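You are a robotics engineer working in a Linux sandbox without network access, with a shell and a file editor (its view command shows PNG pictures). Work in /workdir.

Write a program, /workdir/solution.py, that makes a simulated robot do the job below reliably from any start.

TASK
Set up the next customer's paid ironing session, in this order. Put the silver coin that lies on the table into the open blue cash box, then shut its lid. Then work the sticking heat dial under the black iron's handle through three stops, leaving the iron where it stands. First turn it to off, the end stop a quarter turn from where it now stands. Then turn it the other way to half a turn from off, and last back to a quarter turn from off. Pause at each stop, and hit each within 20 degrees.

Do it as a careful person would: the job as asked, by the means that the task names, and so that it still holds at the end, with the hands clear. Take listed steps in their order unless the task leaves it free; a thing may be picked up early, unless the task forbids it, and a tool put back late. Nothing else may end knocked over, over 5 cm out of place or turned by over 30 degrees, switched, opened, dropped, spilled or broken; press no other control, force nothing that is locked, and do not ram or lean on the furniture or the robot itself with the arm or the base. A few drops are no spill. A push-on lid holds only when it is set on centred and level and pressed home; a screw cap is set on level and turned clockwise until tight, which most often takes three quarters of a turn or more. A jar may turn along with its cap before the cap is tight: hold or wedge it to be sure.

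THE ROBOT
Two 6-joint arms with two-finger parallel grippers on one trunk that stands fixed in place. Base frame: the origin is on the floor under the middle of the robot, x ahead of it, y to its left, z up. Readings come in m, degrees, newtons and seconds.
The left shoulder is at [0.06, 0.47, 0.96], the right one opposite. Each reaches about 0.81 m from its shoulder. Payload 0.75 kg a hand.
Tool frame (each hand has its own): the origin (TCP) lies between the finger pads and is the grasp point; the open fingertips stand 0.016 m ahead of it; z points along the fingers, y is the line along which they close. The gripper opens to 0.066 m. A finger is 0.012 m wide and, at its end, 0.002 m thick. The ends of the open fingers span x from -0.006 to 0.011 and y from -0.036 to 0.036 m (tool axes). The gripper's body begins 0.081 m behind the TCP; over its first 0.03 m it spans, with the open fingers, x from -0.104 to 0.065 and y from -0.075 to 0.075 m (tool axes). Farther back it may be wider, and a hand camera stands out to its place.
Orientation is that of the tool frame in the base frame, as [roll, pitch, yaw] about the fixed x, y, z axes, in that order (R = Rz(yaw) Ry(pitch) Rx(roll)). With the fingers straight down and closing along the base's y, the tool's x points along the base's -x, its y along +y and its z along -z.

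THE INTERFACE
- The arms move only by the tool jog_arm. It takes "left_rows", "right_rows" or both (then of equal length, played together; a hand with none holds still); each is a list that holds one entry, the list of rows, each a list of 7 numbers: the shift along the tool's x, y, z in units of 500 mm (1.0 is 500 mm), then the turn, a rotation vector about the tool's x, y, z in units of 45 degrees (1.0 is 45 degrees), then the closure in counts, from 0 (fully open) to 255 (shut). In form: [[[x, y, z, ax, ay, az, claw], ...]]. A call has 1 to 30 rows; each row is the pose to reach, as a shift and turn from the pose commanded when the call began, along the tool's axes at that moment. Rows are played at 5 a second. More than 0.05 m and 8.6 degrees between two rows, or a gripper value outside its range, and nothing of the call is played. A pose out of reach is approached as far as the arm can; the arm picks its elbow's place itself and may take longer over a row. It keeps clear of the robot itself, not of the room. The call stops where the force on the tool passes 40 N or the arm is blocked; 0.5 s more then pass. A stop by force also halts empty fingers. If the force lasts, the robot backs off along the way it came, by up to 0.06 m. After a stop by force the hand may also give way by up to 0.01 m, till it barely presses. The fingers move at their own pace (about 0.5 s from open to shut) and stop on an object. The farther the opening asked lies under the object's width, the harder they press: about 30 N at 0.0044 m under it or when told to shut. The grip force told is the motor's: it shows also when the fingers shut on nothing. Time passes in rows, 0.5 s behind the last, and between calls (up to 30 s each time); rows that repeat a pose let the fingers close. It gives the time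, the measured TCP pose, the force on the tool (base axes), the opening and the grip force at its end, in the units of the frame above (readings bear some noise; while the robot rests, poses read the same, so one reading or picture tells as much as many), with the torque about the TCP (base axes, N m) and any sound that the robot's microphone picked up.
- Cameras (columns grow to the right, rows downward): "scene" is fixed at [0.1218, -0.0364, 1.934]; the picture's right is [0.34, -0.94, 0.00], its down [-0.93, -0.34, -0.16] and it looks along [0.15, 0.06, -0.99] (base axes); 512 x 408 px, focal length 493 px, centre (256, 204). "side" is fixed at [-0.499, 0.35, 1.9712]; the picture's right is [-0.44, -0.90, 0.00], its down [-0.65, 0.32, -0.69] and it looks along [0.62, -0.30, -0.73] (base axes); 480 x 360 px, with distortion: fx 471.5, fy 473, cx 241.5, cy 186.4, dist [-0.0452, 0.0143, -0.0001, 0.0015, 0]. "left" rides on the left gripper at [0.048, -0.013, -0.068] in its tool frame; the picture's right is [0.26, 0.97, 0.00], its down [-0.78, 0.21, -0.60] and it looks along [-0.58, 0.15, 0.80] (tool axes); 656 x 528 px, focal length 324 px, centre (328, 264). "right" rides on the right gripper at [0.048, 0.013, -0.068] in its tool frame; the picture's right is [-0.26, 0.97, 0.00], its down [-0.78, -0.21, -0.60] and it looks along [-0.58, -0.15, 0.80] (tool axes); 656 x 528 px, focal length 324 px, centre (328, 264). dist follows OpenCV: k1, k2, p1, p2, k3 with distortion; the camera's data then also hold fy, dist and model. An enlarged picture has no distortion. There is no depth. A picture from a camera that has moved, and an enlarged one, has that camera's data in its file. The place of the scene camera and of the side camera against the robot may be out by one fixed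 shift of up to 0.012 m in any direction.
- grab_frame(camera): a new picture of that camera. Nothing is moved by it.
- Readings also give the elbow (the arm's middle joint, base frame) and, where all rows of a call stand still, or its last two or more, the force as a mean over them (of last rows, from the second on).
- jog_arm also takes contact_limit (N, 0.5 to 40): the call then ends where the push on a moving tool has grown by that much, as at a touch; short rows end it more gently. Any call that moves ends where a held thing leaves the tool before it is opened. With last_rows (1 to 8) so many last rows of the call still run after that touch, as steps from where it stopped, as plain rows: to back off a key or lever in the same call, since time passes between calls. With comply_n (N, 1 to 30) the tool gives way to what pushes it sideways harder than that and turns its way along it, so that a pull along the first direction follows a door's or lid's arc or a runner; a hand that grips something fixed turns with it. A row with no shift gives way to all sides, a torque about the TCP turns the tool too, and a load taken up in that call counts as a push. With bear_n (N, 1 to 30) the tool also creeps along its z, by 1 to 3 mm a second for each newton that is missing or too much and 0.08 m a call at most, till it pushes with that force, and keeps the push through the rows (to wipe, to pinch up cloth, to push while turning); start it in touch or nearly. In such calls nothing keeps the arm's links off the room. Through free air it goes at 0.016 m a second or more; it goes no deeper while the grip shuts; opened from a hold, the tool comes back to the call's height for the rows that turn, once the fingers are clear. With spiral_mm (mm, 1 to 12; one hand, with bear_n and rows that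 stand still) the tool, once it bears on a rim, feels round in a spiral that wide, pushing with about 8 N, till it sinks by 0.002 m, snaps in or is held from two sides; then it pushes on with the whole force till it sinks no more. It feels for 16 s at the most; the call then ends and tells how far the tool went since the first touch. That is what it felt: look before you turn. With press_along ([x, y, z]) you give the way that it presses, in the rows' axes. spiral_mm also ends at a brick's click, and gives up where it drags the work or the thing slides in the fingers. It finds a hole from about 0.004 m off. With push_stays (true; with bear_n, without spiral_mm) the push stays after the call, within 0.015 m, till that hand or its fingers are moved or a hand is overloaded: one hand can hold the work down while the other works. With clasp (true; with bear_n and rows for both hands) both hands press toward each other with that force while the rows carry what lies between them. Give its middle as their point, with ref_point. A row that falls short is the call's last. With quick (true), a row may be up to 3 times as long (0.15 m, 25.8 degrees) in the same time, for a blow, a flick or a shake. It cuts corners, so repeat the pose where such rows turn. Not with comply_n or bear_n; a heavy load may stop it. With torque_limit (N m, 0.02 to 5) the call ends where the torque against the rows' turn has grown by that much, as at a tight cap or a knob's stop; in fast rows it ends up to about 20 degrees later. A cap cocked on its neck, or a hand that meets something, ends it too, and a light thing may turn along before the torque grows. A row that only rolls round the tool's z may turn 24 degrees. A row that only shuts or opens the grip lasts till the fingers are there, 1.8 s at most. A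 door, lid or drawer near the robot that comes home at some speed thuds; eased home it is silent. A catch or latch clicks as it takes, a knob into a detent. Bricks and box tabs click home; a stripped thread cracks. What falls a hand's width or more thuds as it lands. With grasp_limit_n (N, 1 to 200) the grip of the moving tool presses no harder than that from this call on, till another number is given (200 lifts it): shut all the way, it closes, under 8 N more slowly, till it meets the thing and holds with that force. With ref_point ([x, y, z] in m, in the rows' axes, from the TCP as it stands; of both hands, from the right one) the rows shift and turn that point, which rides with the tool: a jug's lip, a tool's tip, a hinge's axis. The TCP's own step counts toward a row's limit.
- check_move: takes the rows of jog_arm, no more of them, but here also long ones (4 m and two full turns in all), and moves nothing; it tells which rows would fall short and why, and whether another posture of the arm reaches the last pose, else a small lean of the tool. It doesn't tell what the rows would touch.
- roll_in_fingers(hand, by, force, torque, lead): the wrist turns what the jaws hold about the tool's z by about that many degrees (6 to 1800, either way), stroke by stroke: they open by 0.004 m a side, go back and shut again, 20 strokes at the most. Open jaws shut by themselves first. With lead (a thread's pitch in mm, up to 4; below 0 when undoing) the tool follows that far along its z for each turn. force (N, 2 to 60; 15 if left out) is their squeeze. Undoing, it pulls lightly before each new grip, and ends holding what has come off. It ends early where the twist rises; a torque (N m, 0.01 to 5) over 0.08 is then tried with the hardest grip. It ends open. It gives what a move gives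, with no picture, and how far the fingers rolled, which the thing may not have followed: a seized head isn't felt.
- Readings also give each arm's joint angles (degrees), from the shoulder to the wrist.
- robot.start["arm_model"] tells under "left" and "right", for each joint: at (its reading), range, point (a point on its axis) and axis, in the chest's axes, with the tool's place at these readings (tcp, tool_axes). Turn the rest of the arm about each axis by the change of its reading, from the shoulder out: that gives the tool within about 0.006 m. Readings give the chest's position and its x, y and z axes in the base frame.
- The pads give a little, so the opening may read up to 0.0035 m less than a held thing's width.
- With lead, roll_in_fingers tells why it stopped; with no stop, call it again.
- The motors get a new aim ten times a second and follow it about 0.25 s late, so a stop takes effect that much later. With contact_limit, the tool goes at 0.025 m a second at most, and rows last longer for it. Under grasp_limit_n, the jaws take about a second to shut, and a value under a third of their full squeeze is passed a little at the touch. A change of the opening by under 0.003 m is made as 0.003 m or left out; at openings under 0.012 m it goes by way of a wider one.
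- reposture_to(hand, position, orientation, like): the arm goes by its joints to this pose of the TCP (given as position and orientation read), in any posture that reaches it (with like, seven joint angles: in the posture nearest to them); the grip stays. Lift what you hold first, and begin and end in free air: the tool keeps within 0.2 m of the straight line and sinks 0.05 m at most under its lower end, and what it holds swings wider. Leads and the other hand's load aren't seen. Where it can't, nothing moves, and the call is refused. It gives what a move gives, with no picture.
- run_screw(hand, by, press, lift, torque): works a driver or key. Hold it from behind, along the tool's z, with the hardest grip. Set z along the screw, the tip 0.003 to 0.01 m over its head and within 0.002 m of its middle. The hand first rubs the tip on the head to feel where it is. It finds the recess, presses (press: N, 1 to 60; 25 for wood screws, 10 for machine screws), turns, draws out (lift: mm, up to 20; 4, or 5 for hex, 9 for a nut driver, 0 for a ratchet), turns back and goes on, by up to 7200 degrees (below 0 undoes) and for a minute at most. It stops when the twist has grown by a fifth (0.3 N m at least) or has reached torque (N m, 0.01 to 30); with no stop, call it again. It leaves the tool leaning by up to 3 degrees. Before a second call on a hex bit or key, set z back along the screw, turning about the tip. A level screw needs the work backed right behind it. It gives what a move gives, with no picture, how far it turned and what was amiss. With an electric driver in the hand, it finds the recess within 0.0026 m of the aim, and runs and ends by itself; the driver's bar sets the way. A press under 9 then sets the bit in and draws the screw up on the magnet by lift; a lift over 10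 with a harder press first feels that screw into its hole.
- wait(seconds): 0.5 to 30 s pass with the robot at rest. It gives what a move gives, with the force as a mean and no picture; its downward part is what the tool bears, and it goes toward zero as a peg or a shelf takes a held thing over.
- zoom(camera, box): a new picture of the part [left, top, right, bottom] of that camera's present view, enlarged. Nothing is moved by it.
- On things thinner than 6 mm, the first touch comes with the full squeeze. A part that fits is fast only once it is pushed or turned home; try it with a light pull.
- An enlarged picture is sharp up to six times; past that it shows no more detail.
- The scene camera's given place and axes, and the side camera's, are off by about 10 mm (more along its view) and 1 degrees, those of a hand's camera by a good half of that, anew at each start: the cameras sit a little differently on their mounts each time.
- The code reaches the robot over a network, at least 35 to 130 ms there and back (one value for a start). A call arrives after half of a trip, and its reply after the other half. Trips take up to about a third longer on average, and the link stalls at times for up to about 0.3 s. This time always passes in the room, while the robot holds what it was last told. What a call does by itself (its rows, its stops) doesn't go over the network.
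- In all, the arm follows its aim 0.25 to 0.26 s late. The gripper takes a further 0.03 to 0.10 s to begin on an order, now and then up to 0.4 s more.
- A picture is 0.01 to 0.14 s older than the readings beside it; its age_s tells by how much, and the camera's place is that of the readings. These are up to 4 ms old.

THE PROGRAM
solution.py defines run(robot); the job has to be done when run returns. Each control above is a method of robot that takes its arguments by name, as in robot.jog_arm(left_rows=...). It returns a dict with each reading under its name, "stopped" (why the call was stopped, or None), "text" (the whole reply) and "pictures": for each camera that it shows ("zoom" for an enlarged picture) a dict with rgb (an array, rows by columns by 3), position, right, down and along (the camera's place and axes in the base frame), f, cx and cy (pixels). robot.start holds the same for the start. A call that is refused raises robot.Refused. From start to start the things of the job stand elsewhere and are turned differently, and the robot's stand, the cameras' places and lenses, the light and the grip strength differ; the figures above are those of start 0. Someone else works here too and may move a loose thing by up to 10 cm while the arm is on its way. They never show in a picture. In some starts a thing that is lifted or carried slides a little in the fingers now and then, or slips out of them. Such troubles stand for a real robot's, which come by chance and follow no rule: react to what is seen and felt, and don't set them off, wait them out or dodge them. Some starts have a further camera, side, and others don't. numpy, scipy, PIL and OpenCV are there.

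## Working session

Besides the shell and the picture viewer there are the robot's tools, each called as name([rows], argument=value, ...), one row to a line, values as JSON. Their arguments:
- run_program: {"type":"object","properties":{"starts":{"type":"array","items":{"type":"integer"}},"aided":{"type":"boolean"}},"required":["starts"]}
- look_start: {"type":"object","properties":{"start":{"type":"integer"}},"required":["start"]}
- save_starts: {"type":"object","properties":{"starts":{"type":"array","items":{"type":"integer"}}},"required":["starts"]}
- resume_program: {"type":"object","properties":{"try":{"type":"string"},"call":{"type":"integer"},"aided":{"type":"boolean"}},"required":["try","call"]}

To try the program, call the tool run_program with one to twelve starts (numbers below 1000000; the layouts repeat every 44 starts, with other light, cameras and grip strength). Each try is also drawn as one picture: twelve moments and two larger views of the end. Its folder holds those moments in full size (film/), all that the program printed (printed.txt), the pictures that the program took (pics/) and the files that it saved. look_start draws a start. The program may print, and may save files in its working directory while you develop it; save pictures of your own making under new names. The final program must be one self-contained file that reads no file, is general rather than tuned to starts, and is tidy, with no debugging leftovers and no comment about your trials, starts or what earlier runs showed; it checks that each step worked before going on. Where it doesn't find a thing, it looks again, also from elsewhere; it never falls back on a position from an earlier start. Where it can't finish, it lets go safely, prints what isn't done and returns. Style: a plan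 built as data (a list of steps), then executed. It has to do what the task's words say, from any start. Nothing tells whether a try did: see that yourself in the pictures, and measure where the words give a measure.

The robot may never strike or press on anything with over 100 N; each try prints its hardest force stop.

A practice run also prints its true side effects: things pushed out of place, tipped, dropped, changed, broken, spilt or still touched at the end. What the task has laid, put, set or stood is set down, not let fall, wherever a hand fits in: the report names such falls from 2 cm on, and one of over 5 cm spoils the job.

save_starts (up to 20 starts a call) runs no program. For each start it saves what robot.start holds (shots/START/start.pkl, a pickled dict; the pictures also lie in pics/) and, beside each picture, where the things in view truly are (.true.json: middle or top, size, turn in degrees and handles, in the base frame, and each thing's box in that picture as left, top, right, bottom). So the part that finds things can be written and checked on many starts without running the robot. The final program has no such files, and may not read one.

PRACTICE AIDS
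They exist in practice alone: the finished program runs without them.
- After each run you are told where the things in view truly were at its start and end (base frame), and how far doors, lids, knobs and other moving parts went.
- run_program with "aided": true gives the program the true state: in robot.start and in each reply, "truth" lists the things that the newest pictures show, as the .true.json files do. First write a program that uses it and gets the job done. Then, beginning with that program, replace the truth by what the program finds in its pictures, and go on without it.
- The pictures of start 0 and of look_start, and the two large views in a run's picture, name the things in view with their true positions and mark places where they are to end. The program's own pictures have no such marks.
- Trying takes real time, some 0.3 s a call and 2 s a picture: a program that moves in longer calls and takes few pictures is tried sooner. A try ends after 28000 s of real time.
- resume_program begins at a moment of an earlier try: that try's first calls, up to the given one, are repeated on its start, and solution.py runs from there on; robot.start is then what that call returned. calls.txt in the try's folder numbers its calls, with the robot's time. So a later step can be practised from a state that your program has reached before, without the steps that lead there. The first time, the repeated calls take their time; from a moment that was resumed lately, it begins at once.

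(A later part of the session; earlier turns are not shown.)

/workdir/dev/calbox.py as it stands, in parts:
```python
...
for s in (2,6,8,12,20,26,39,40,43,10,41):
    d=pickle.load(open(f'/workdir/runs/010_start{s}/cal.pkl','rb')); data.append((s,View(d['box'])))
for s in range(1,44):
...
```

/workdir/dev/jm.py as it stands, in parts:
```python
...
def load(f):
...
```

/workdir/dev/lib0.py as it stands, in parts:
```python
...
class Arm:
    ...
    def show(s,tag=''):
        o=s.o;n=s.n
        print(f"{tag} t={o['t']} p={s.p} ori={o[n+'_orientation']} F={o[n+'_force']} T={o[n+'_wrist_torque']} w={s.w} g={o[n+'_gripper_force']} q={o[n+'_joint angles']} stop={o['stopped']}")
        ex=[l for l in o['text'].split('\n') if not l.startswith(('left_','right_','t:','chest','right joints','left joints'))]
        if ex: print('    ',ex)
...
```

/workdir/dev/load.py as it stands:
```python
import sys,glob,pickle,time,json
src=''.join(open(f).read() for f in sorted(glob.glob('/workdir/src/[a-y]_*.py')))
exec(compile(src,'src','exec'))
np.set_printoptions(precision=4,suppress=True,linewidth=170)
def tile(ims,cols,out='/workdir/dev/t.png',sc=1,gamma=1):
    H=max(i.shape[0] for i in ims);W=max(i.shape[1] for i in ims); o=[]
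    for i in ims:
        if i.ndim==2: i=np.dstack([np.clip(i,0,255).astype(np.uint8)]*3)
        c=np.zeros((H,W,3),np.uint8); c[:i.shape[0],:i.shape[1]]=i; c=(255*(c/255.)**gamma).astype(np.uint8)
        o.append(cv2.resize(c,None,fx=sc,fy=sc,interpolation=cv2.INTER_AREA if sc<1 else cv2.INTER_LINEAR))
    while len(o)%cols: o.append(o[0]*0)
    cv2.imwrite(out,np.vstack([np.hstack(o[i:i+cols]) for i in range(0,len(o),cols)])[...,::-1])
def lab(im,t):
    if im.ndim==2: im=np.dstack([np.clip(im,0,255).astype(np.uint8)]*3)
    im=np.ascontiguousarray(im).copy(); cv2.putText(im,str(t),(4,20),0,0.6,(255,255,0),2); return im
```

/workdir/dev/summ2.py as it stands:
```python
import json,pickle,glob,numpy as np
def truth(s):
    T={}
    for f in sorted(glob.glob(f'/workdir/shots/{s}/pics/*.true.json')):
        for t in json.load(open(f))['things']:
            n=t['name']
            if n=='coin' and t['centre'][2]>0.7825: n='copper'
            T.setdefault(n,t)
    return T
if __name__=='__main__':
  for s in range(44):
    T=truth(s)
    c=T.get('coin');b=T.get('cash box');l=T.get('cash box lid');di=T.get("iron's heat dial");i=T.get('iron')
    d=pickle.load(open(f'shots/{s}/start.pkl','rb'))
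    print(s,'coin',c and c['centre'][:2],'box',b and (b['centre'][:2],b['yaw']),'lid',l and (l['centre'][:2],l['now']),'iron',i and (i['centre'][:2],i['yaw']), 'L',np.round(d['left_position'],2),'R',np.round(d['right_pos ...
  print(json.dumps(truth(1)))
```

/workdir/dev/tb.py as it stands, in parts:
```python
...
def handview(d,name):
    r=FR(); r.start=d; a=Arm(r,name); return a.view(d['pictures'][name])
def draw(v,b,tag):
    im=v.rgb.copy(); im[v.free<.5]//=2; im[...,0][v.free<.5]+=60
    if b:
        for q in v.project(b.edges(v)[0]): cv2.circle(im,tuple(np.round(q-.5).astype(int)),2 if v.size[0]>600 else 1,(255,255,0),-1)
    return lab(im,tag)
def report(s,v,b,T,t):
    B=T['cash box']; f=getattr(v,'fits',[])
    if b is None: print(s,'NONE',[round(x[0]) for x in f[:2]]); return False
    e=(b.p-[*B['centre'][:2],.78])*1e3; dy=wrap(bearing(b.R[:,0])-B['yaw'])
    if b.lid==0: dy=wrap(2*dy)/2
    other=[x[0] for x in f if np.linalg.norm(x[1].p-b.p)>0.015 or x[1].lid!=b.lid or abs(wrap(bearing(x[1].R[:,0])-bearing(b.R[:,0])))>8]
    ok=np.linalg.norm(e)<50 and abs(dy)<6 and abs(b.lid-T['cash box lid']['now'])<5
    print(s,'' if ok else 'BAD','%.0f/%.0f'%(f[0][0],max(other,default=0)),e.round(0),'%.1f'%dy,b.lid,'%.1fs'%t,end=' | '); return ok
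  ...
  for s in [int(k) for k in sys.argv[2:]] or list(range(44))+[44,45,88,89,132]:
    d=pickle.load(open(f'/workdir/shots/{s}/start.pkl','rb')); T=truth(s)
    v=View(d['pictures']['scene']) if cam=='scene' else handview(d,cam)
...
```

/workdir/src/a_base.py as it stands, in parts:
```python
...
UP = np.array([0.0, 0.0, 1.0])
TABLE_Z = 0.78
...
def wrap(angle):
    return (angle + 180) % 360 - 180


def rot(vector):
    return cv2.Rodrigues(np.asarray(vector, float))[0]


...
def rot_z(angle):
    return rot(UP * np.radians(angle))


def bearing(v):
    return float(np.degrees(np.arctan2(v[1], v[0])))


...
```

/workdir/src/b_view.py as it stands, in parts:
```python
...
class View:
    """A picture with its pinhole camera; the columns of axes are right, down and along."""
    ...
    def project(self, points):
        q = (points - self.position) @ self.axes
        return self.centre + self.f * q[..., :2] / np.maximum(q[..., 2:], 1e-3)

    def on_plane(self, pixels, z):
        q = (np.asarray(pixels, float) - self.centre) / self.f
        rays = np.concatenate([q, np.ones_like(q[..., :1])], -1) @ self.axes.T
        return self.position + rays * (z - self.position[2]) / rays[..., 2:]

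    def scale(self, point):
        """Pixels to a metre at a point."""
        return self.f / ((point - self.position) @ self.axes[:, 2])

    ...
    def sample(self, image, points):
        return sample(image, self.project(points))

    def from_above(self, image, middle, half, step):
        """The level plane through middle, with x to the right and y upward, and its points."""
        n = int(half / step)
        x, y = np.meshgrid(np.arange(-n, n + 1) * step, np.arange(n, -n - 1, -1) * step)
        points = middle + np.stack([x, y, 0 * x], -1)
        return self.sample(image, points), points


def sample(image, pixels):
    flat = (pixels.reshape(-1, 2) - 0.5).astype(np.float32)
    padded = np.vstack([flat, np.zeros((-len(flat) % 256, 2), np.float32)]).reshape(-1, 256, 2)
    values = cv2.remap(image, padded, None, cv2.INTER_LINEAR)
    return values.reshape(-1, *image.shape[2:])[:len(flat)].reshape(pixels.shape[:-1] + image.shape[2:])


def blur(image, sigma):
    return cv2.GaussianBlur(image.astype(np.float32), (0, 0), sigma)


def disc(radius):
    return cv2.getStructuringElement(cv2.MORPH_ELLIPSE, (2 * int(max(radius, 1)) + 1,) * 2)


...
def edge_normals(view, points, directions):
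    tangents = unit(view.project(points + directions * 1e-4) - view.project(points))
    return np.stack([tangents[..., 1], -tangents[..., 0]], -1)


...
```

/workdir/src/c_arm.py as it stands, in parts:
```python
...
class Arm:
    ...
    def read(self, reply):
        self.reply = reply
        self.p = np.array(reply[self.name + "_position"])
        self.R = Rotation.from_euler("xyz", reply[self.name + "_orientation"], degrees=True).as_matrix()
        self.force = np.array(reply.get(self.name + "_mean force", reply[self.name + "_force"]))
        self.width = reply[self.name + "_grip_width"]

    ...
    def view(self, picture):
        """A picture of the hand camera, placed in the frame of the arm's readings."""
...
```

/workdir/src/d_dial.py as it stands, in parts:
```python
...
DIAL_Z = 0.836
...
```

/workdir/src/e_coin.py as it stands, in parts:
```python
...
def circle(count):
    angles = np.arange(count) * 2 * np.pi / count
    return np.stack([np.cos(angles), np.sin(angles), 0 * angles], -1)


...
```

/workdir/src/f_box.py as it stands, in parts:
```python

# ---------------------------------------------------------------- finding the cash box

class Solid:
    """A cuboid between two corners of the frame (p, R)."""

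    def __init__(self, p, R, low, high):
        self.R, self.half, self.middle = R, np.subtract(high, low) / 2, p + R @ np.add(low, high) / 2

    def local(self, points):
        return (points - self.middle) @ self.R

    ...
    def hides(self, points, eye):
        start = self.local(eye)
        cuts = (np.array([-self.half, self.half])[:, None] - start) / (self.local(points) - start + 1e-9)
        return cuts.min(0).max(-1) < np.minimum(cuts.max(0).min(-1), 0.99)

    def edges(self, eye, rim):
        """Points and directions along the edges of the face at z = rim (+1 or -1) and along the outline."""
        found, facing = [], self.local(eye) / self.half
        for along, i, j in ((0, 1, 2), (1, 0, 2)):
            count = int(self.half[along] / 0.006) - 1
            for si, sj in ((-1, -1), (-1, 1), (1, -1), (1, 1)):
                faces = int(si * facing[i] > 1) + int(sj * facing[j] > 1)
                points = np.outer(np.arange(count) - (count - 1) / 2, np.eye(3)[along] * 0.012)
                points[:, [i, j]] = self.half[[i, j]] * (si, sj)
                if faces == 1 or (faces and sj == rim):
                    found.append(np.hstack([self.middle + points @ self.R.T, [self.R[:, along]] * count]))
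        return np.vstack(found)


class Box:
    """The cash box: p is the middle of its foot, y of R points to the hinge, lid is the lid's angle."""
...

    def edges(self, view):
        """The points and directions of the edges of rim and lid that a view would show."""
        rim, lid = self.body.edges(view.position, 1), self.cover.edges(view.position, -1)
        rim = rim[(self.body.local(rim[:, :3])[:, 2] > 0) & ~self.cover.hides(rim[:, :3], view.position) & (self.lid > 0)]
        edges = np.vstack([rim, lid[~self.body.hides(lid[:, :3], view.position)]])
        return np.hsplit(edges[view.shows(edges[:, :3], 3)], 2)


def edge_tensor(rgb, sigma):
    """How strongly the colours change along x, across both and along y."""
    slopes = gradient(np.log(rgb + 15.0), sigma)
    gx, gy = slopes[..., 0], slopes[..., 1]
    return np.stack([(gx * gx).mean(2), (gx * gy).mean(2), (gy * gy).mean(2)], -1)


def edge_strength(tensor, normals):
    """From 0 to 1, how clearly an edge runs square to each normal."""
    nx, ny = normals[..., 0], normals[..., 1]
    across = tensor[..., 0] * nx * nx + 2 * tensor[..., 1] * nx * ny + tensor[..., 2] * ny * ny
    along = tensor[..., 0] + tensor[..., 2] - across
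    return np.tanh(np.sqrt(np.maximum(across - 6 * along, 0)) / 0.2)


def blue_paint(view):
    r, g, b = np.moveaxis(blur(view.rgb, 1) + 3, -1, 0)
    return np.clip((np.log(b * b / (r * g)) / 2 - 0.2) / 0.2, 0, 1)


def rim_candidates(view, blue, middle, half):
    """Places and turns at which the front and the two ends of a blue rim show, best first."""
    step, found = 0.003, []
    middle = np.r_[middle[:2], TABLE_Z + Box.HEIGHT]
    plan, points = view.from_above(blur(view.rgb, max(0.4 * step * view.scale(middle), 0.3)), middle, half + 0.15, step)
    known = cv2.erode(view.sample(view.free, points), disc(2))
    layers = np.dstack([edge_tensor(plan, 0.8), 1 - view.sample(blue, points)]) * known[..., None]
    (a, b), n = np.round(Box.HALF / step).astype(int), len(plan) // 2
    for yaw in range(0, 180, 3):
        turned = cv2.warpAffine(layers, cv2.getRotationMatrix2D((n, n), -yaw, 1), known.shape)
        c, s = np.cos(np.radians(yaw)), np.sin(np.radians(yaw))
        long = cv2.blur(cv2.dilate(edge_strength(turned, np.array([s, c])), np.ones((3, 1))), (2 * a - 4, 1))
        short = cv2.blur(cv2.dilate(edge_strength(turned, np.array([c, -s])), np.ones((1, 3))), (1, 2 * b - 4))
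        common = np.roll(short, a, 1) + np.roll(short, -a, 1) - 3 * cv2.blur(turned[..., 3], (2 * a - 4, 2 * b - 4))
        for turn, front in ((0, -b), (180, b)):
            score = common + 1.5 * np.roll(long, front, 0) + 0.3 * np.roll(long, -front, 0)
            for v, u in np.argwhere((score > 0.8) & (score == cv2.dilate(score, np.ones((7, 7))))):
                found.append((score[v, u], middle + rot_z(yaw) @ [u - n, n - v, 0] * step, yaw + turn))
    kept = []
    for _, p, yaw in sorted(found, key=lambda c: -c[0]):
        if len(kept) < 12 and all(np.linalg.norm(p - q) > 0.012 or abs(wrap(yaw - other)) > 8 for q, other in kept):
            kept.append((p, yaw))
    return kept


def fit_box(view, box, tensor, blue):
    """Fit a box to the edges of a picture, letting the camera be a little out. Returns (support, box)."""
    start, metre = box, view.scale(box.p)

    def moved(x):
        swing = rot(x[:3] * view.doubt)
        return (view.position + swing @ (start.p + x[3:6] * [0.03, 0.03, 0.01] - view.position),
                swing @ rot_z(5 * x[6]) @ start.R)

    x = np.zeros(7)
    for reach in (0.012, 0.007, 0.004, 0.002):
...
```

View /workdir/dev/t.png

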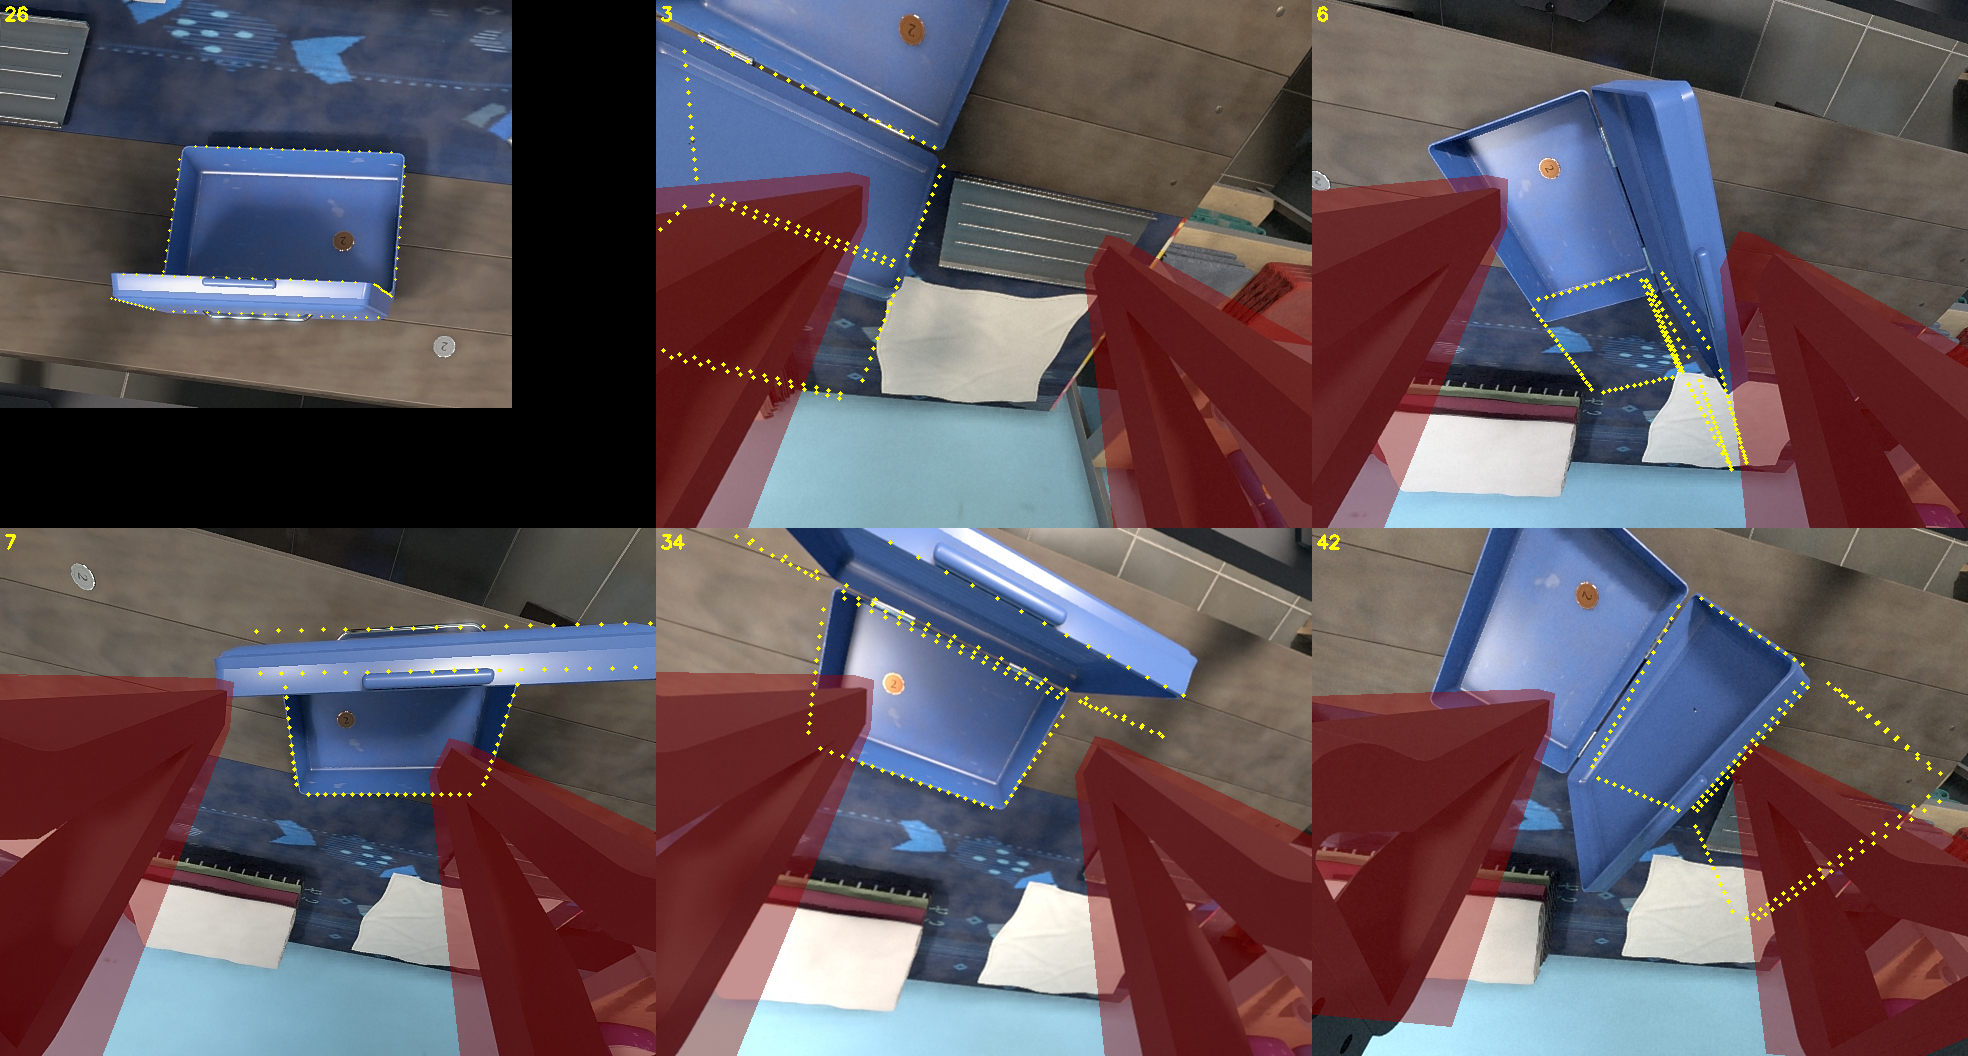

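```bash
cd /workdir; python - <<'E'
p='/workdir/src/f_box.py'; s=open(p).read()
a=s.index('def blue_paint'); 
s=s[:a]+'''def blue_paint(view):
    """From 0 to 1, whether a pixel may be the box's paint, glare included."""
    r, g, b = np.moveaxis(blur(view.rgb, 1) + 3, -1, 0)
    return np.clip(np.maximum((np.log(b * b / (r * g)) / 2 - 0.2) / 0.2, (b - 200) / 30 * (b >= r)), 0, 1)


def rim_candidates(view, blue, middle, half, yaws):
    """Places and turns at which most of a blue rectangle of the rim's size shows, best first."""
    step, found = 0.003, []
    middle = np.r_[middle[:2], TABLE_Z + Box.HEIGHT]
    plan, points = view.from_above(blur(view.rgb, max(0.4 * step * view.scale(middle), 0.3)), middle, half + 0.15, step)
    known = cv2.erode(view.sample(view.free, points), disc(2))
    layers = np.dstack([edge_tensor(plan, 0.8), 1 - view.sample(blue, points)]) * known[..., None]
    (a, b), n = np.round(Box.HALF / step).astype(int), len(plan) // 2
    for yaw in yaws:
        turned = cv2.warpAffine(layers, cv2.getRotationMatrix2D((n, n), -yaw, 1), known.shape)
        c, s = np.cos(np.radians(yaw)), np.sin(np.radians(yaw))
        long = cv2.blur(cv2.dilate(edge_strength(turned, np.array([s, c])), np.ones((3, 1))), (2 * a - 4, 1))
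        short = cv2.blur(cv2.dilate(edge_strength(turned, np.array([c, -s])), np.ones((1, 3))), (1, 2 * b - 4))
        common = np.roll(short, a, 1) + np.roll(short, -a, 1) - 3 * cv2.blur(turned[..., 3], (2 * a - 4, 2 * b - 4))
        for side in (-b, b):
            score = common + 1.5 * np.roll(long, side, 0) + 0.3 * np.roll(long, -side, 0)
            for v, u in np.argwhere((score > 0.8) & (score == cv2.dilate(score, np.ones((7, 7))))):
                found.append((score[v, u], middle + rot_z(yaw) @ [u - n, n - v, 0] * step, yaw))
    kept = []
    for _, p, yaw in sorted(found, key=lambda c: -c[0]):
        if len(kept) < 8 and all(np.linalg.norm(p - q) > 0.012 or abs(wrap(2 * (yaw - a))) > 14 for q, a in kept):
            kept.append((p, yaw))
    return kept


def fit_box(view, box, tensor, blue):
    """Fit a box to the edges of a picture, letting the camera be a little out. Returns (support, box)."""
    start, x = box, np.zeros(7)

    def moved(x):
        swing = rot(x[:3] * view.doubt)
        return (view.position + swing @ (start.p + x[3:6] * [0.03, 0.03, 0.01] - view.position),
                swing @ rot_z(5 * x[6]) @ start.R)

    for reach in (0.016, 0.012, 0.008, 0.005, 0.003, 0.002):
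        points, directions = box.edges(view)
        if len(points) < 20:
            return 0, box
        local, pixels, normals = (points - box.p) @ box.R, view.project(points), edge_normals(view, points, directions)
        span, steps = np.maximum(reach * view.scale(points), 1.5), np.linspace(-1, 1, 33)
        near = pixels[:, None] + (span[:, None] * steps)[..., None] * normals[:, None]
        strength = edge_strength(sample(tensor, near) / 9, normals[:, None]) * (1 - 0.5 * steps ** 2)
        targets, weights = near[np.arange(len(near)), strength.argmax(1)], np.tanh(6 * strength.max(1))

        def misfit(x):
            p, R = moved(x)
            gaps = ((view.project(p + local @ R.T) - targets) * normals).sum(1) / np.maximum(0.25 * span, 0.7)
            return np.r_[np.sign(gaps) * np.sqrt(np.log1p(gaps ** 2)) * weights, x]

        x = least_squares(misfit, x, max_nfev=8).x
        box = Box(*moved(x), box.lid)
    return box_support(view, box, tensor, blue) - x @ x / 2, box


def box_support(view, box, tensor, blue):
    """Edge points of a box that the picture bears out, less those it does not and less ground that is not blue."""
    points, directions = box.edges(view)
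    pixels, normals, metre = view.project(points), edge_normals(view, points, directions), view.scale(points)
    near = pixels[:, None] + np.outer(np.maximum(0.0015 * metre, 0.7), np.linspace(-1, 1, 5))[..., None] * normals[:, None]
    crowd = np.exp(-(np.linalg.norm(pixels[:, None] - pixels, axis=-1) / (0.007 * metre)) ** 2).sum(1)
    faces = np.array([solid.middle + solid.R @ (solid.half * (i, j, 0)) for solid in (box.body, box.cover)
                      for i in np.linspace(-0.85, 0.85, 7) for j in np.linspace(-0.8, 0.8, 5)])
    return (((edge_strength(sample(tensor, near), normals[:, None]).max(1) - 0.3) / crowd).sum()
            - view.sample((1 - blue) * view.free, faces).sum())


def find_box(view, middle, half, known=None):
    """The cash box as it stands before the camera, or None. A known box narrows down its turn and its lid."""
    tensor = edge_tensor(view.rgb, max(0.0008 * view.scale(middle), 0.8)) * view.free[..., None]
    blue, guesses = blue_paint(view), [known] if known else []
    yaws = bearing(known.R[:, 0]) + np.arange(-30, 31, 3) if known else np.arange(0, 180, 3)
    for rim, yaw in rim_candidates(view, blue, middle, half, yaws):
        for turn, lid in [(0, known.lid)] if known else [(0, Box.LID_OPEN), (180, Box.LID_OPEN), (0, 0), (180, 0)]:
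            p = rim if lid else view.on_plane(view.project(rim), rim[2] + Box.LID_DEPTH / 2)
            guesses.append(Box(np.r_[p[:2], TABLE_Z], rot_z(yaw + turn), lid))
    fits = [fit_box(view, guess, tensor, blue) for guess in guesses]
    view.fits = sorted(fits, key=lambda fit: -fit[0])
    support, box = max(fits, key=lambda fit: fit[0], default=(0, None))
    return box if support > 20 else None
'''
a=s.index('    def edges(self, view):'); b=s.index('def edge_tensor')
s=s[:a]+'''    def marks(self, eye):
        """The edges of the floor that show through the opening, or the handle and hinges of a shut lid."""
        x, y = np.eye(3)[:2]
        if self.lid == 0:
            runs = [((0, 0, 0.094), x, 7), ((-0.06, 0.088, 0.053), x, 3), ((0.06, 0.088, 0.053), x, 3)]
        else:
            runs = [run for s in (-1, 1) for run in (((0, s * 0.074, 0.005), x, 17), ((s * 0.115, 0, 0.005), y, 11))]
        edges = np.vstack([edge_run(self.p + self.R @ middle, self.R @ way, count) for middle, way, count in runs])
        rays = (eye - edges[:, :3]) @ self.R
        at_rim = (edges[:, :3] - self.p) @ self.R + rays * (self.HEIGHT - self.FLOOR) / rays[:, 2:]
        return edges[(np.abs(at_rim[:, :2]) < self.HALF - 0.004).all(1) | (self.lid == 0)]

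    def edges(self, view):
        """The points and directions of the edges that a view would show."""
        eye = view.position
        rim, lid = self.body.edges(eye, 1), self.cover.edges(eye, -1)
        lower = np.vstack([rim[(self.body.local(rim[:, :3])[:, 2] > 0) & (self.lid > 0)], self.marks(eye)])
        edges = np.vstack([lower[~self.cover.hides(lower[:, :3], eye)], lid[~self.body.hides(lid[:, :3], eye)]])
        return np.hsplit(edges[view.sample(view.free, edges[:, :3]) > 0.99], 2)


'''+s[b:]
s=s.replace('''                points = np.outer(np.arange(count) - (count - 1) / 2, np.eye(3)[along] * 0.012)
                points[:, [i, j]] = self.half[[i, j]] * (si, sj)
                if faces == 1 or (faces and sj == rim):
                    found.append(np.hstack([self.middle + points @ self.R.T, [self.R[:, along]] * count]))
''','''                if faces == 1 or (faces and sj == rim):
                    middle = self.middle + self.R[:, [i, j]] @ (self.half[[i, j]] * (si, sj))
                    found.append(edge_run(middle, self.R[:, along], int(self.half[along] / 0.006) - 1))
''').replace('''            count = int(self.half[along] / 0.006) - 1
''','')
s=s.replace('class Solid:','''def edge_run(middle, way, count):
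    """Rows of (point, direction) along a straight edge."""
    return np.hstack([middle + np.outer(np.arange(count) - (count - 1) / 2, way) * 0.012, [way] * count])


class Solid:''')
open(p,'w').write(s)
E
cat > dev/s.py <<'E'
from tb import *
ims=[]
for s,cam in ((26,'z'),(0,'z'),(41,'z'),(0,'left'),(44,'left'),(3,'left'),(6,'left'),(7,'left'),(34,'left'),(42,'left'),(88,'left'),(132,'left')):
    T=truth(s)
    v=View(pickle.load(open(f'/workdir/runs/010_start{s}/cal.pkl','rb'))['box']) if cam=='z' else handview(pickle.load(open(f'/workdir/shots/{s}/start.pkl','rb')),cam)
    t=time.time(); b=find_box(v,np.array(T['cash box']['centre']),0.08); report(s,v,b,T,time.time()-t)
    ims.append(draw(v,v.fits[0][1],s))
tile(ims[:9],3,sc=1,gamma=.8)
E
cd dev; python s.py
```

```text
26  54/31 [ -1. -27.   5.] 0.2 105 1.2s | 0  36/35 [ 29.   7. -29.] -0.5 0 1.1s | 41  71/17 [20. 19. -5.] -0.1 105 1.1s | 0  27/27 [19. 24.  3.] 0.7 0 1.1s | 44  35/35 [ 9. 36. 18.] 0.6 0 1.1s | 3  34/25 [ -3. -14.   3.] 2.4 105 1.1s | 6  60/25 [ 9. -4. 18.] 2.1 105 1.2s | 7  41/20 [-18.  42.  -8.] 1.8 105 1.1s | 34  40/34 [ 24. -21.   9.] -2.3 105 1.1s | 42 BAD 27/20 [ 53. 161.  -2.] -174.2 105 1.1s | 88  39/36 [19. 25.  4.] 0.5 0 1.1s | 132  23/21 [ 9. 27. -2.] -0.3 0 1.0s | 
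```

View /workdir/dev/t.png

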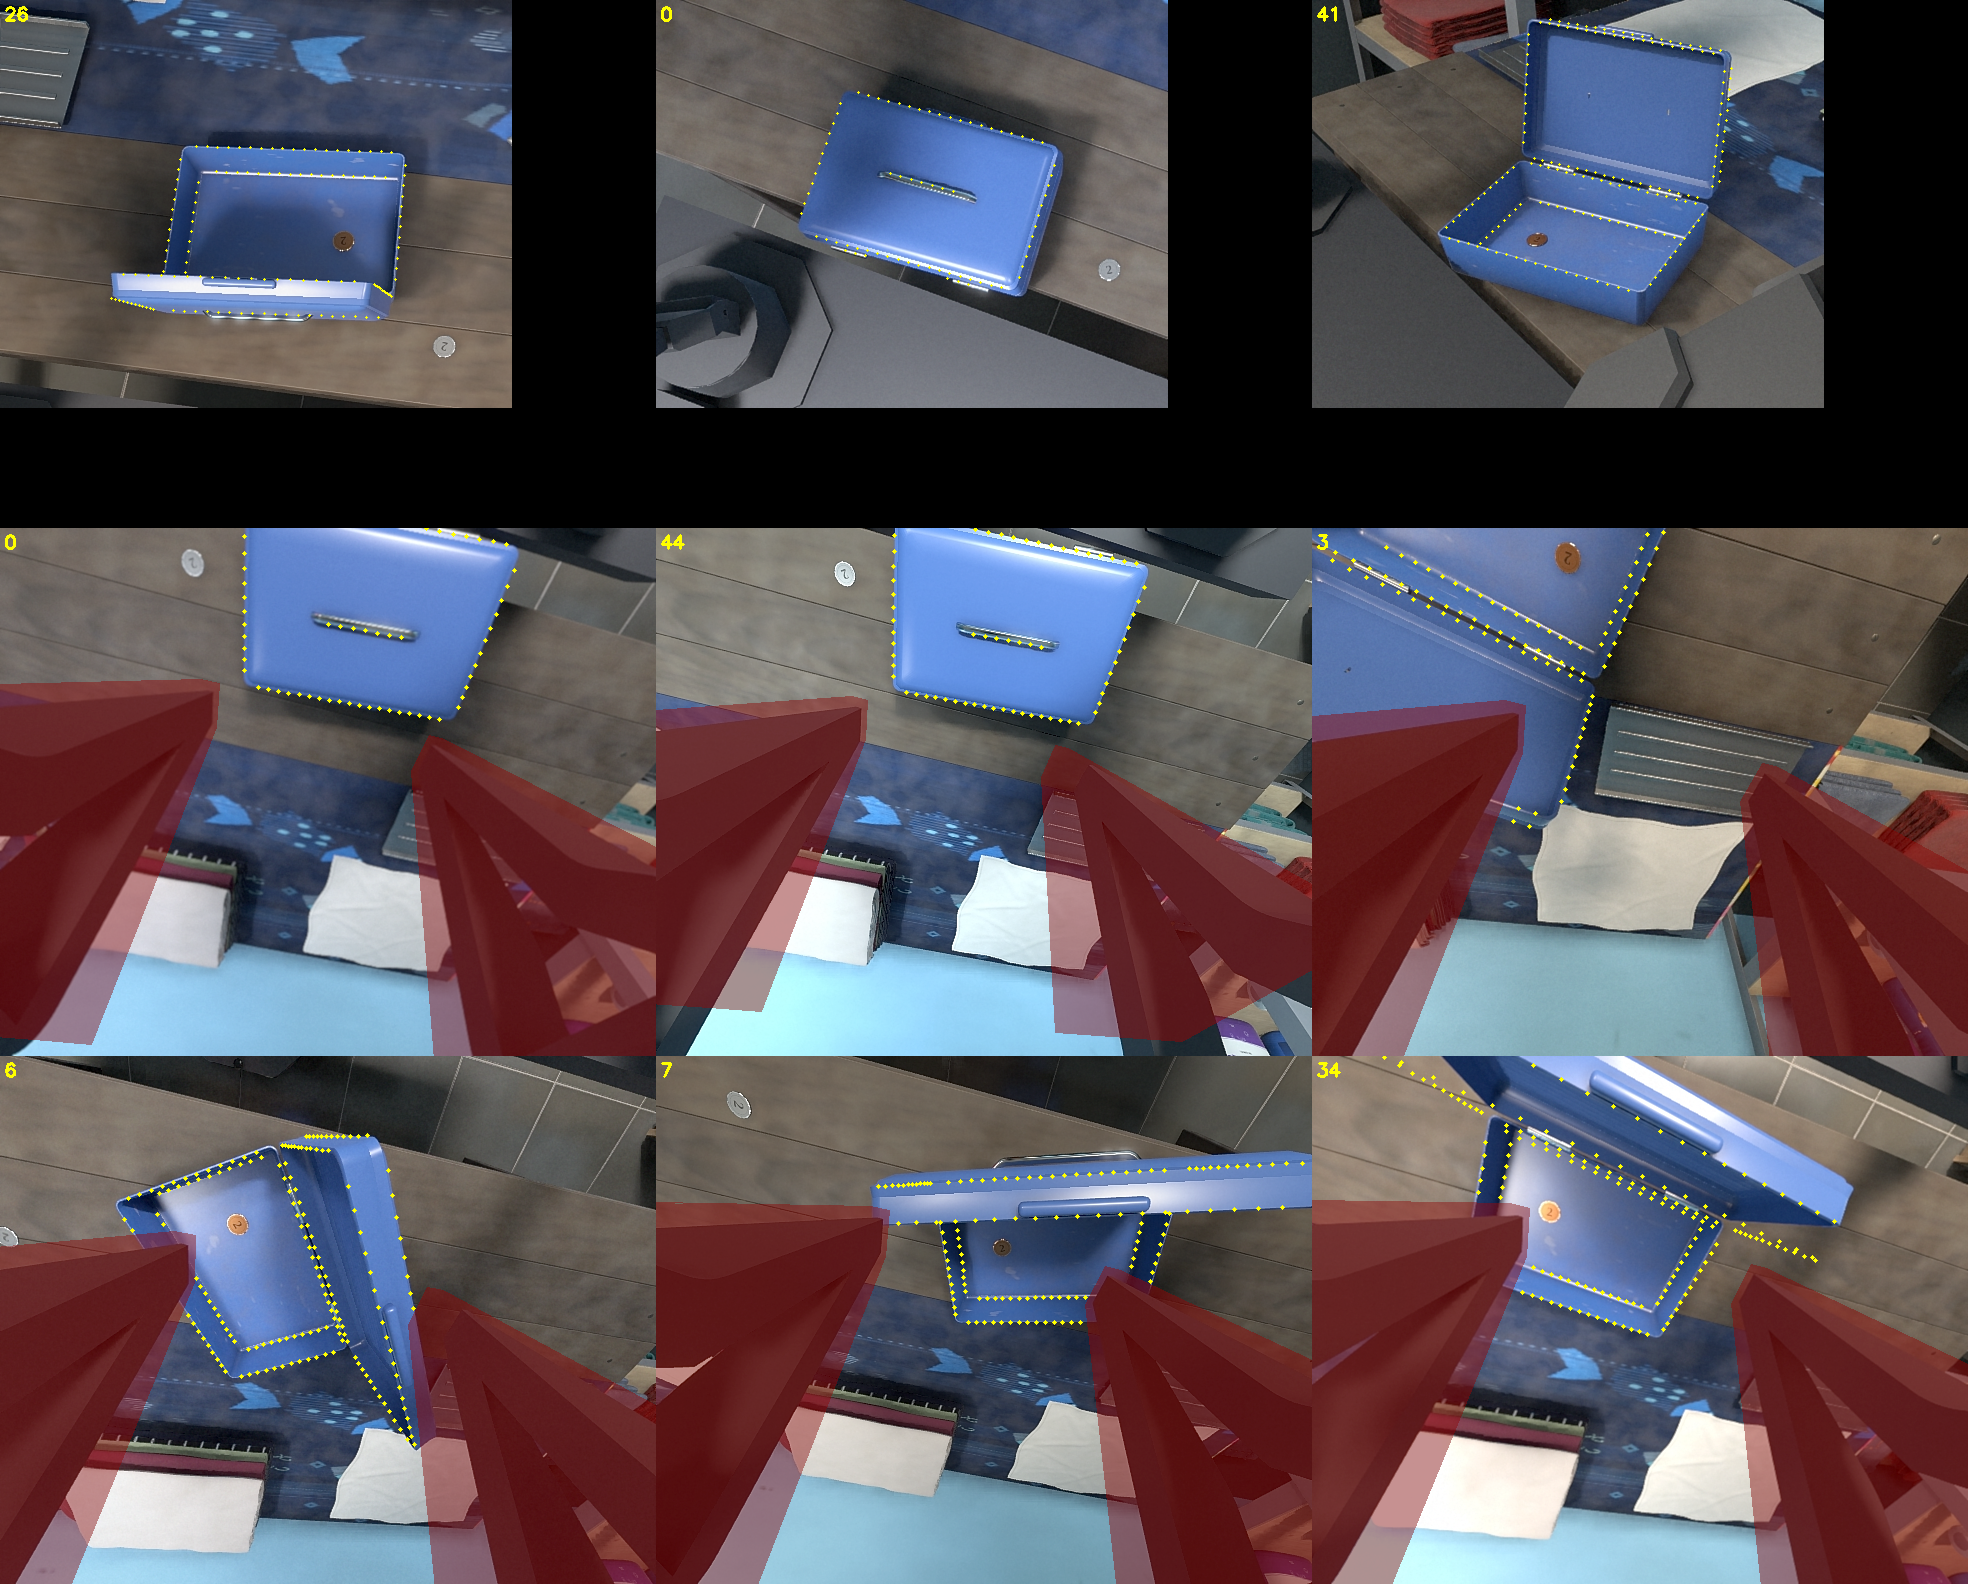

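```bash
cd /workdir; python - <<'E'
p='/workdir/src/f_box.py'; s=open(p).read()
s=s.replace('''def fit_box(view, box, tensor, blue):
    """Fit a box to the edges of a picture, letting the camera be a little out. Returns (support, box)."""
    start, x = box, np.zeros(7)

    def moved(x):
        swing = rot(x[:3] * view.doubt)
        return (view.position + swing @ (start.p + x[3:6] * [0.03, 0.03, 0.01] - view.position),
                swing @ rot_z(5 * x[6]) @ start.R)

    for reach''','''def fit_box(view, start, tensor, blue, lean=(0, 0, 0)):
    """Fit a box to the edges of a picture, letting the camera be a little out. Returns (support, box)."""
    sight, slack = start.p + UP * Box.HEIGHT - view.position, np.array([0.03, 0.03, 0.01])

    def moved(x):
        swing = rot(x[:3] * view.doubt)
        return view.position + swing @ (start.p + x[3:6] * slack - view.position), swing @ rot_z(5 * x[6]) @ start.R

    x = np.r_[lean, np.cross(sight, lean) * view.doubt / slack, 0]
    box = Box(*moved(x), start.lid)
    for reach''')
s=s.replace('''    fits = [fit_box(view, guess, tensor, blue) for guess in guesses]
    view.fits = sorted(fits, key=lambda fit: -fit[0])
    support, box = max(fits, key=lambda fit: fit[0], default=(0, None))
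''','''    fits = sorted(((*fit_box(view, guess, tensor, blue), guess) for guess in guesses), key=lambda fit: -fit[0])
    fits += [(*fit_box(view, guess, tensor, blue, lean), guess) for *_, guess in fits[:2] for lean in 1.2 * circle(4)]
    view.fits = sorted(fits, key=lambda fit: -fit[0])
    support, box, _ = max(fits, key=lambda fit: fit[0], default=(0, None, None))
''')
open(p,'w').write(s)
E
cat > dev/s.py <<'E'
from load import *
from summ2 import truth
ims=[]
for s in list(range(44))+[44,45,88,89,132]:
    d=pickle.load(open(f'/workdir/shots/{s}/start.pkl','rb')); v=View(d['pictures']['scene']); C=np.array(truth(s)["iron's heat dial"]['centre'])+UP*.05
    ims.append(lab(v.from_above(v.rgb,C,0.16,0.0016)[0],s))
tile(ims,10,sc=1,gamma=.8)
E
cd dev; python s.py; python tb.py left 3 6 7 34 42 1 8 26 29; python s.py
```

```text
3  34/29 [ -3. -14.   3.] 2.4 105 1.7s | 6  60/25 [ 9. -4. 18.] 2.1 105 1.8s | 7  41/21 [-19.  41.  -6.] 1.1 105 1.8s | 34  64/34 [ 24. -22.  10.] -2.3 105 1.9s | 42 BAD 27/20 [ 56. 160.  -2.] -174.6 105 1.9s | 1  58/43 [  3. -23.   6.] 3.3 105 1.7s | 8  35/13 [-4. -3.  2.] -2.2 105 1.5s | 26  32/23 [-10.  -1.  -0.] -1.3 105 1.7s | 29  66/37 [11. 24. -4.] -2.3 105 1.8s | 
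```

View /workdir/dev/t.png

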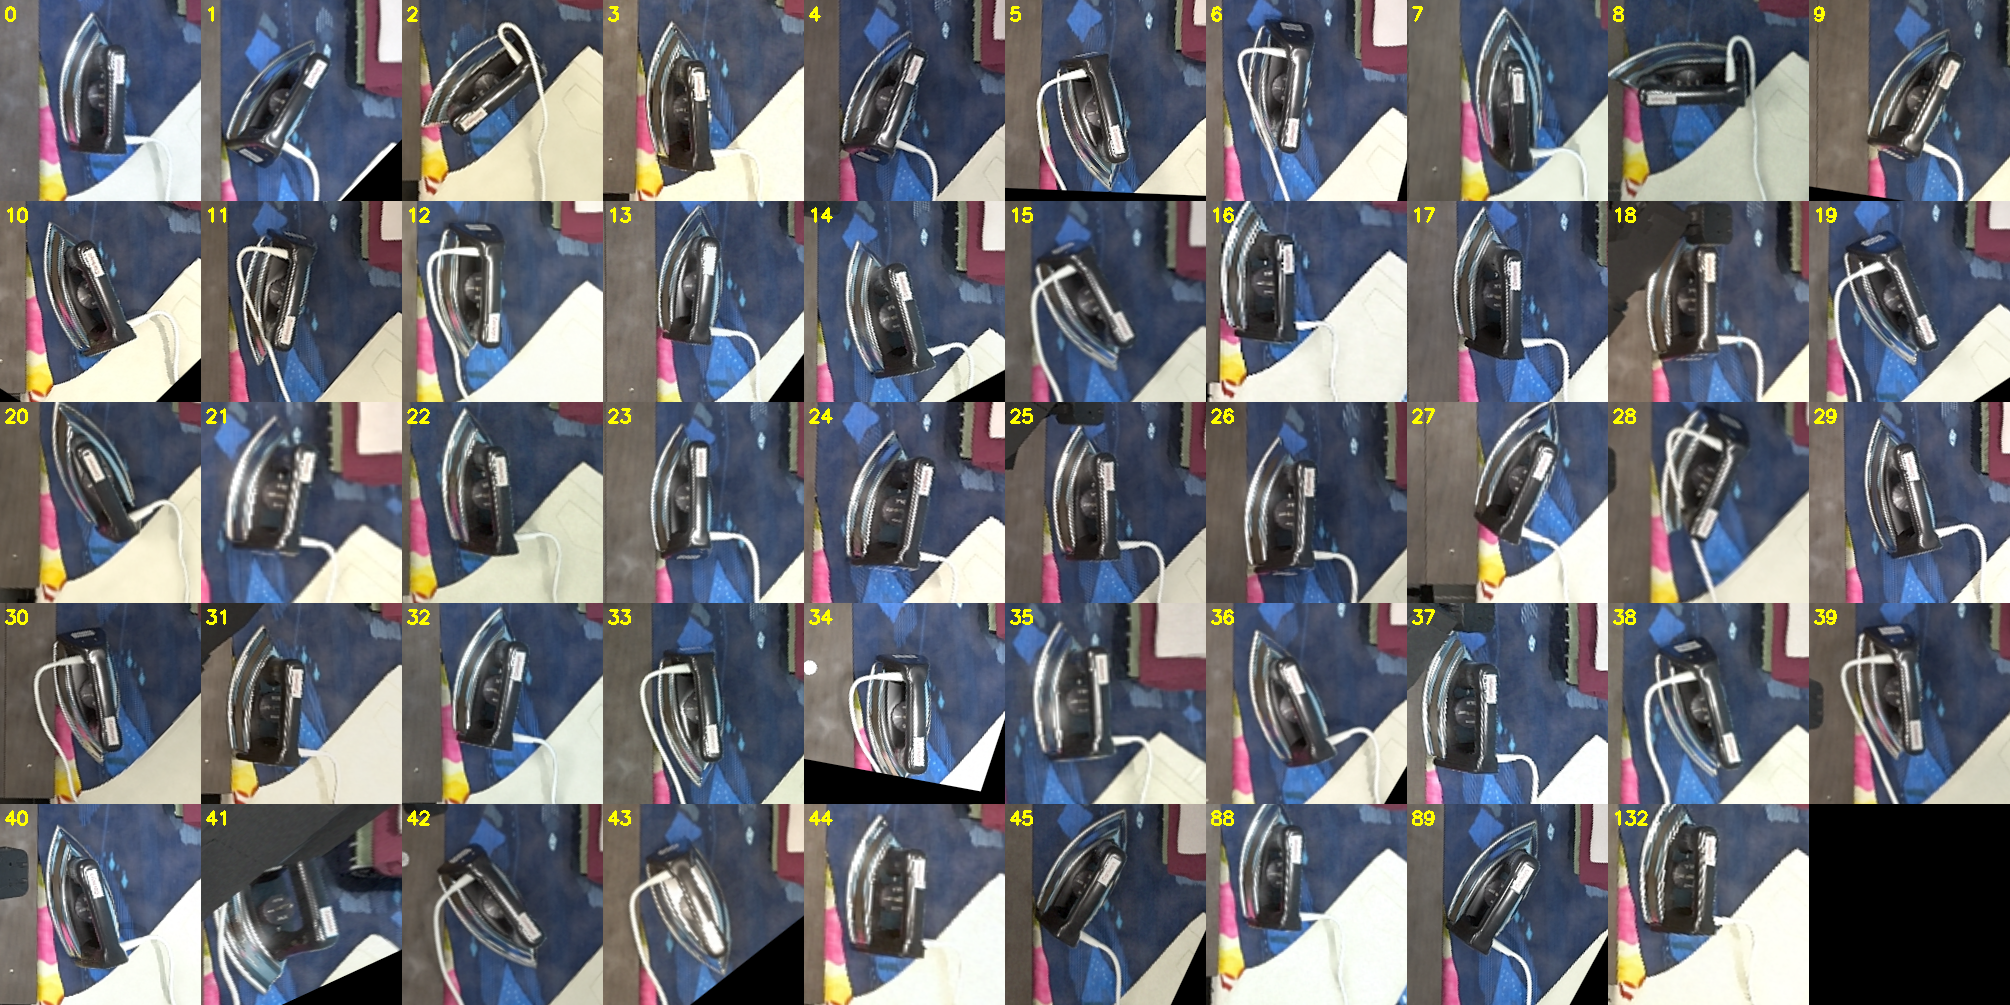

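```bash
cd /workdir; cat > src/g_iron.py <<'E'


# ---------------------------------------------------------------- finding the iron

class Iron:
    """The iron: p is the middle of its dial's top, heading the way that its nose points."""
    HANDLE_Z, LABEL_AHEAD = 0.888, 0.05

    def __init__(self, p, heading):
        self.p, self.heading, self.R = p, heading, rot_z(heading)
        self.solids = [Solid(p, self.R, [-0.107, -0.056, -0.056], [0.137, 0.056, -0.006]),
                       Solid(p, self.R, [-0.107, -0.016, 0.026], [0.08, 0.016, 0.052]),
                       Solid(p, self.R, [-0.107, -0.045, -0.01], [-0.075, 0.045, 0.052]),
                       Solid(p, self.R, [0.04, -0.02, -0.01], [0.085, 0.02, 0.052])]


def find_irons(view, middle, half):
    """Where a white label sits on the end of a black handle: [(score, iron)], best first."""
    step, found = 0.002, []
    middle = np.r_[middle[:2], Iron.HANDLE_Z]
    plan, points = view.from_above(blur(view.rgb, max(0.4 * step * view.scale(middle), 0.3)), middle, half, step)
    light, tint = np.log(plan.min(2) + 15), np.log((plan.max(2) + 15) / (plan.min(2) + 15))
    known = view.sample(view.free, points)
    layers = np.dstack([light, np.clip(tint - 0.2, 0, 0.3) + (1 - known) * 0.5, np.ones_like(known)])
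    lumps = cv2.morphologyEx(light, cv2.MORPH_OPEN, disc(1)) - cv2.morphologyEx(light, cv2.MORPH_OPEN, disc(7))
    lumps = blur(lumps * (tint < 0.35), 2)
    peaks = np.argwhere((lumps > 0.2) & (lumps == cv2.dilate(lumps, disc(6))))

    def patch(x0, x1, y0, y1):
        x, y = np.meshgrid(np.linspace(x0, x1, 12), np.linspace(y0, y1, 3))
        return np.stack([x.ravel(), y.ravel(), 0 * x.ravel()], -1) / 1000

    patches = np.array([patch(-19, 19, -5, 5), patch(-20, 20, 11, 13), patch(-20, 20, -13, -11),
                        patch(26, 29, -6, 6), patch(-32, -27, -7, 7), patch(-135, -35, -9, 9)])
    shifts = np.array([(x, y, 0) for x in np.arange(-14, 15, 2) for y in np.arange(-4, 5, 2)]) / 1000
    headings = np.arange(0, 360, 4)
    spots = np.einsum("hij,spkj->hspki", np.array([rot_z(h) for h in headings]), shifts[:, None, None] + patches)
    for v, u in sorted(peaks, key=lambda peak: -lumps[tuple(peak)])[:25]:
        seen = sample(layers, np.array([u, v]) + 0.5 + spots[..., :2] * [1, -1] / step)
        light_of = seen[..., 0].mean(-1)
        contrast = light_of[..., :1] - light_of[..., 1:]
        score = contrast.mean(-1) + contrast.min(-1) - 4 * seen[..., 1].mean(-1)[..., [0, 5]].sum(-1)
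        score -= 3 * (1 - seen[..., 5, :, 2].mean(-1))
        h, s = np.unravel_index(score.argmax(), score.shape)
        dial = points[v, u] + rot_z(headings[h]) @ (shifts[s] - [Iron.LABEL_AHEAD, 0, 0])
        found.append((score[h, s], Iron(np.r_[dial[:2], DIAL_Z], headings[h])))
    return sorted(found, key=lambda iron: -iron[0])
E
cat > dev/ti.py <<'E'
from tb import *
E=[]
for s in list(range(44))+[44,45,88,89,132]:
    d=pickle.load(open(f'/workdir/shots/{s}/start.pkl','rb')); v=View(d['pictures']['scene']); C=np.array(truth(s)["iron's heat dial"]['centre'])
    t=time.time(); f=find_irons(v,np.array([0.5,0,0]),0.55); t=time.time()-t
    sc,i=f[0]; e=i.R.T@(i.p-C)*1e3
    other=[a for a,j in f if np.linalg.norm(j.p-i.p)>0.03]
    print(s,'BAD' if np.linalg.norm(e)>50 else '','%.1f/%.1f'%(sc,other[0]),e[:2].round(0),wrap(i.heading),end=' | ')
    if np.linalg.norm(e)<50:E.append(e)
print(np.mean(E,0),t)
E
cd dev; python ti.py
```

```text
0 BAD 1.8/1.4 [360. 687.] 36 | 1  2.4/1.3 [-3. 11.] 52 | 2  2.0/1.8 [  6. -11.] -140 | 3  2.1/0.9 [-27.   9.] 92 | 4  2.2/1.4 [ 2. 10.] 64 | 5  1.8/1.7 [13.  0.] -76 | 6  2.0/1.9 [  1. -23.] -92 | 7  2.1/1.2 [-28. -14.] 84 | 8  1.8/1.6 [ 22. -18.] -172 | 9  2.0/1.5 [ 17. -36.] 64 | 10  2.2/1.0 [12. -9.] 112 | 11  1.9/1.4 [  0. -13.] -104 | 12  1.7/1.6 [ -9. -19.] -88 | 13  1.7/1.2 [18. -0.] 84 | 14  1.7/1.3 [-28.   5.] 92 | 15 BAD 1.8/1.6 [-105.   64.] 16 | 16 BAD 1.6/1.3 [-17.  59.] 60 | 17 BAD 2.0/1.7 [ 62. 674.] 0 | 18 BAD 1.8/1.4 [-102.    4.] -84 | 19  2.1/1.7 [2. 1.] -64 | 20  2.2/1.4 [ 13. -11.] 112 | 21 BAD 1.8/1.5 [-26. -61.] -4 | 22  1.7/1.4 [-1.  8.] 88 | 23  2.1/1.5 [ 9. 22.] 76 | 24  1.8/1.6 [ -7. -21.] 76 | 25  1.6/1.5 [-8.  7.] 80 | 26  1.9/1.8 [-17.   2.] 84 | 27 BAD 2.0/1.8 [ 303. -294.] -96 | 28 BAD 1.7/1.7 [ 136.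 -267.] -64 | 29 BAD 2.2/2.0 [  92. -855.] -144 | 30  2.2/1.3 [-3.  8.] -80 | 31  1.7/1.1 [-16.  17.] 84 | 32  1.5/1.2 [12. -5.] 76 | 33 BAD 2.3/2.1 [ 143. -904.] -148 | 34  1.8/1.7 [29. 17.] -88 | 35 BAD 2.3/1.7 [642.  67.] 84 | 36  1.8/1.3 [-7.  9.] 108 | 37 BAD 1.6/1.3 [-33.  39.] 72 | 38  1.9/1.4 [27. 15.] -76 | 39  1.6/1.4 [-0.  4.] -84 | 40  2.0/1.6 [-10.   3.] 104 | 41  1.8/1.6 [-9. 24.] -72 | 42  1.7/1.4 [3. 8.] -52 | 43  1.3/1.1 [  4. -10.] -64 | 44  1.4/1.3 [  2. -18.] 88 | 45  2.0/1.5 [-4. 35.] 48 | 88 BAD 1.7/1.7 [-200. -263.] -4 | 89  1.9/1.4 [-1.  6.] 56 | 132 BAD 2.6/1.6 [  94. -291.] -60 | [0.3088 0.4277 4.    ] 0.9354159832000732
```

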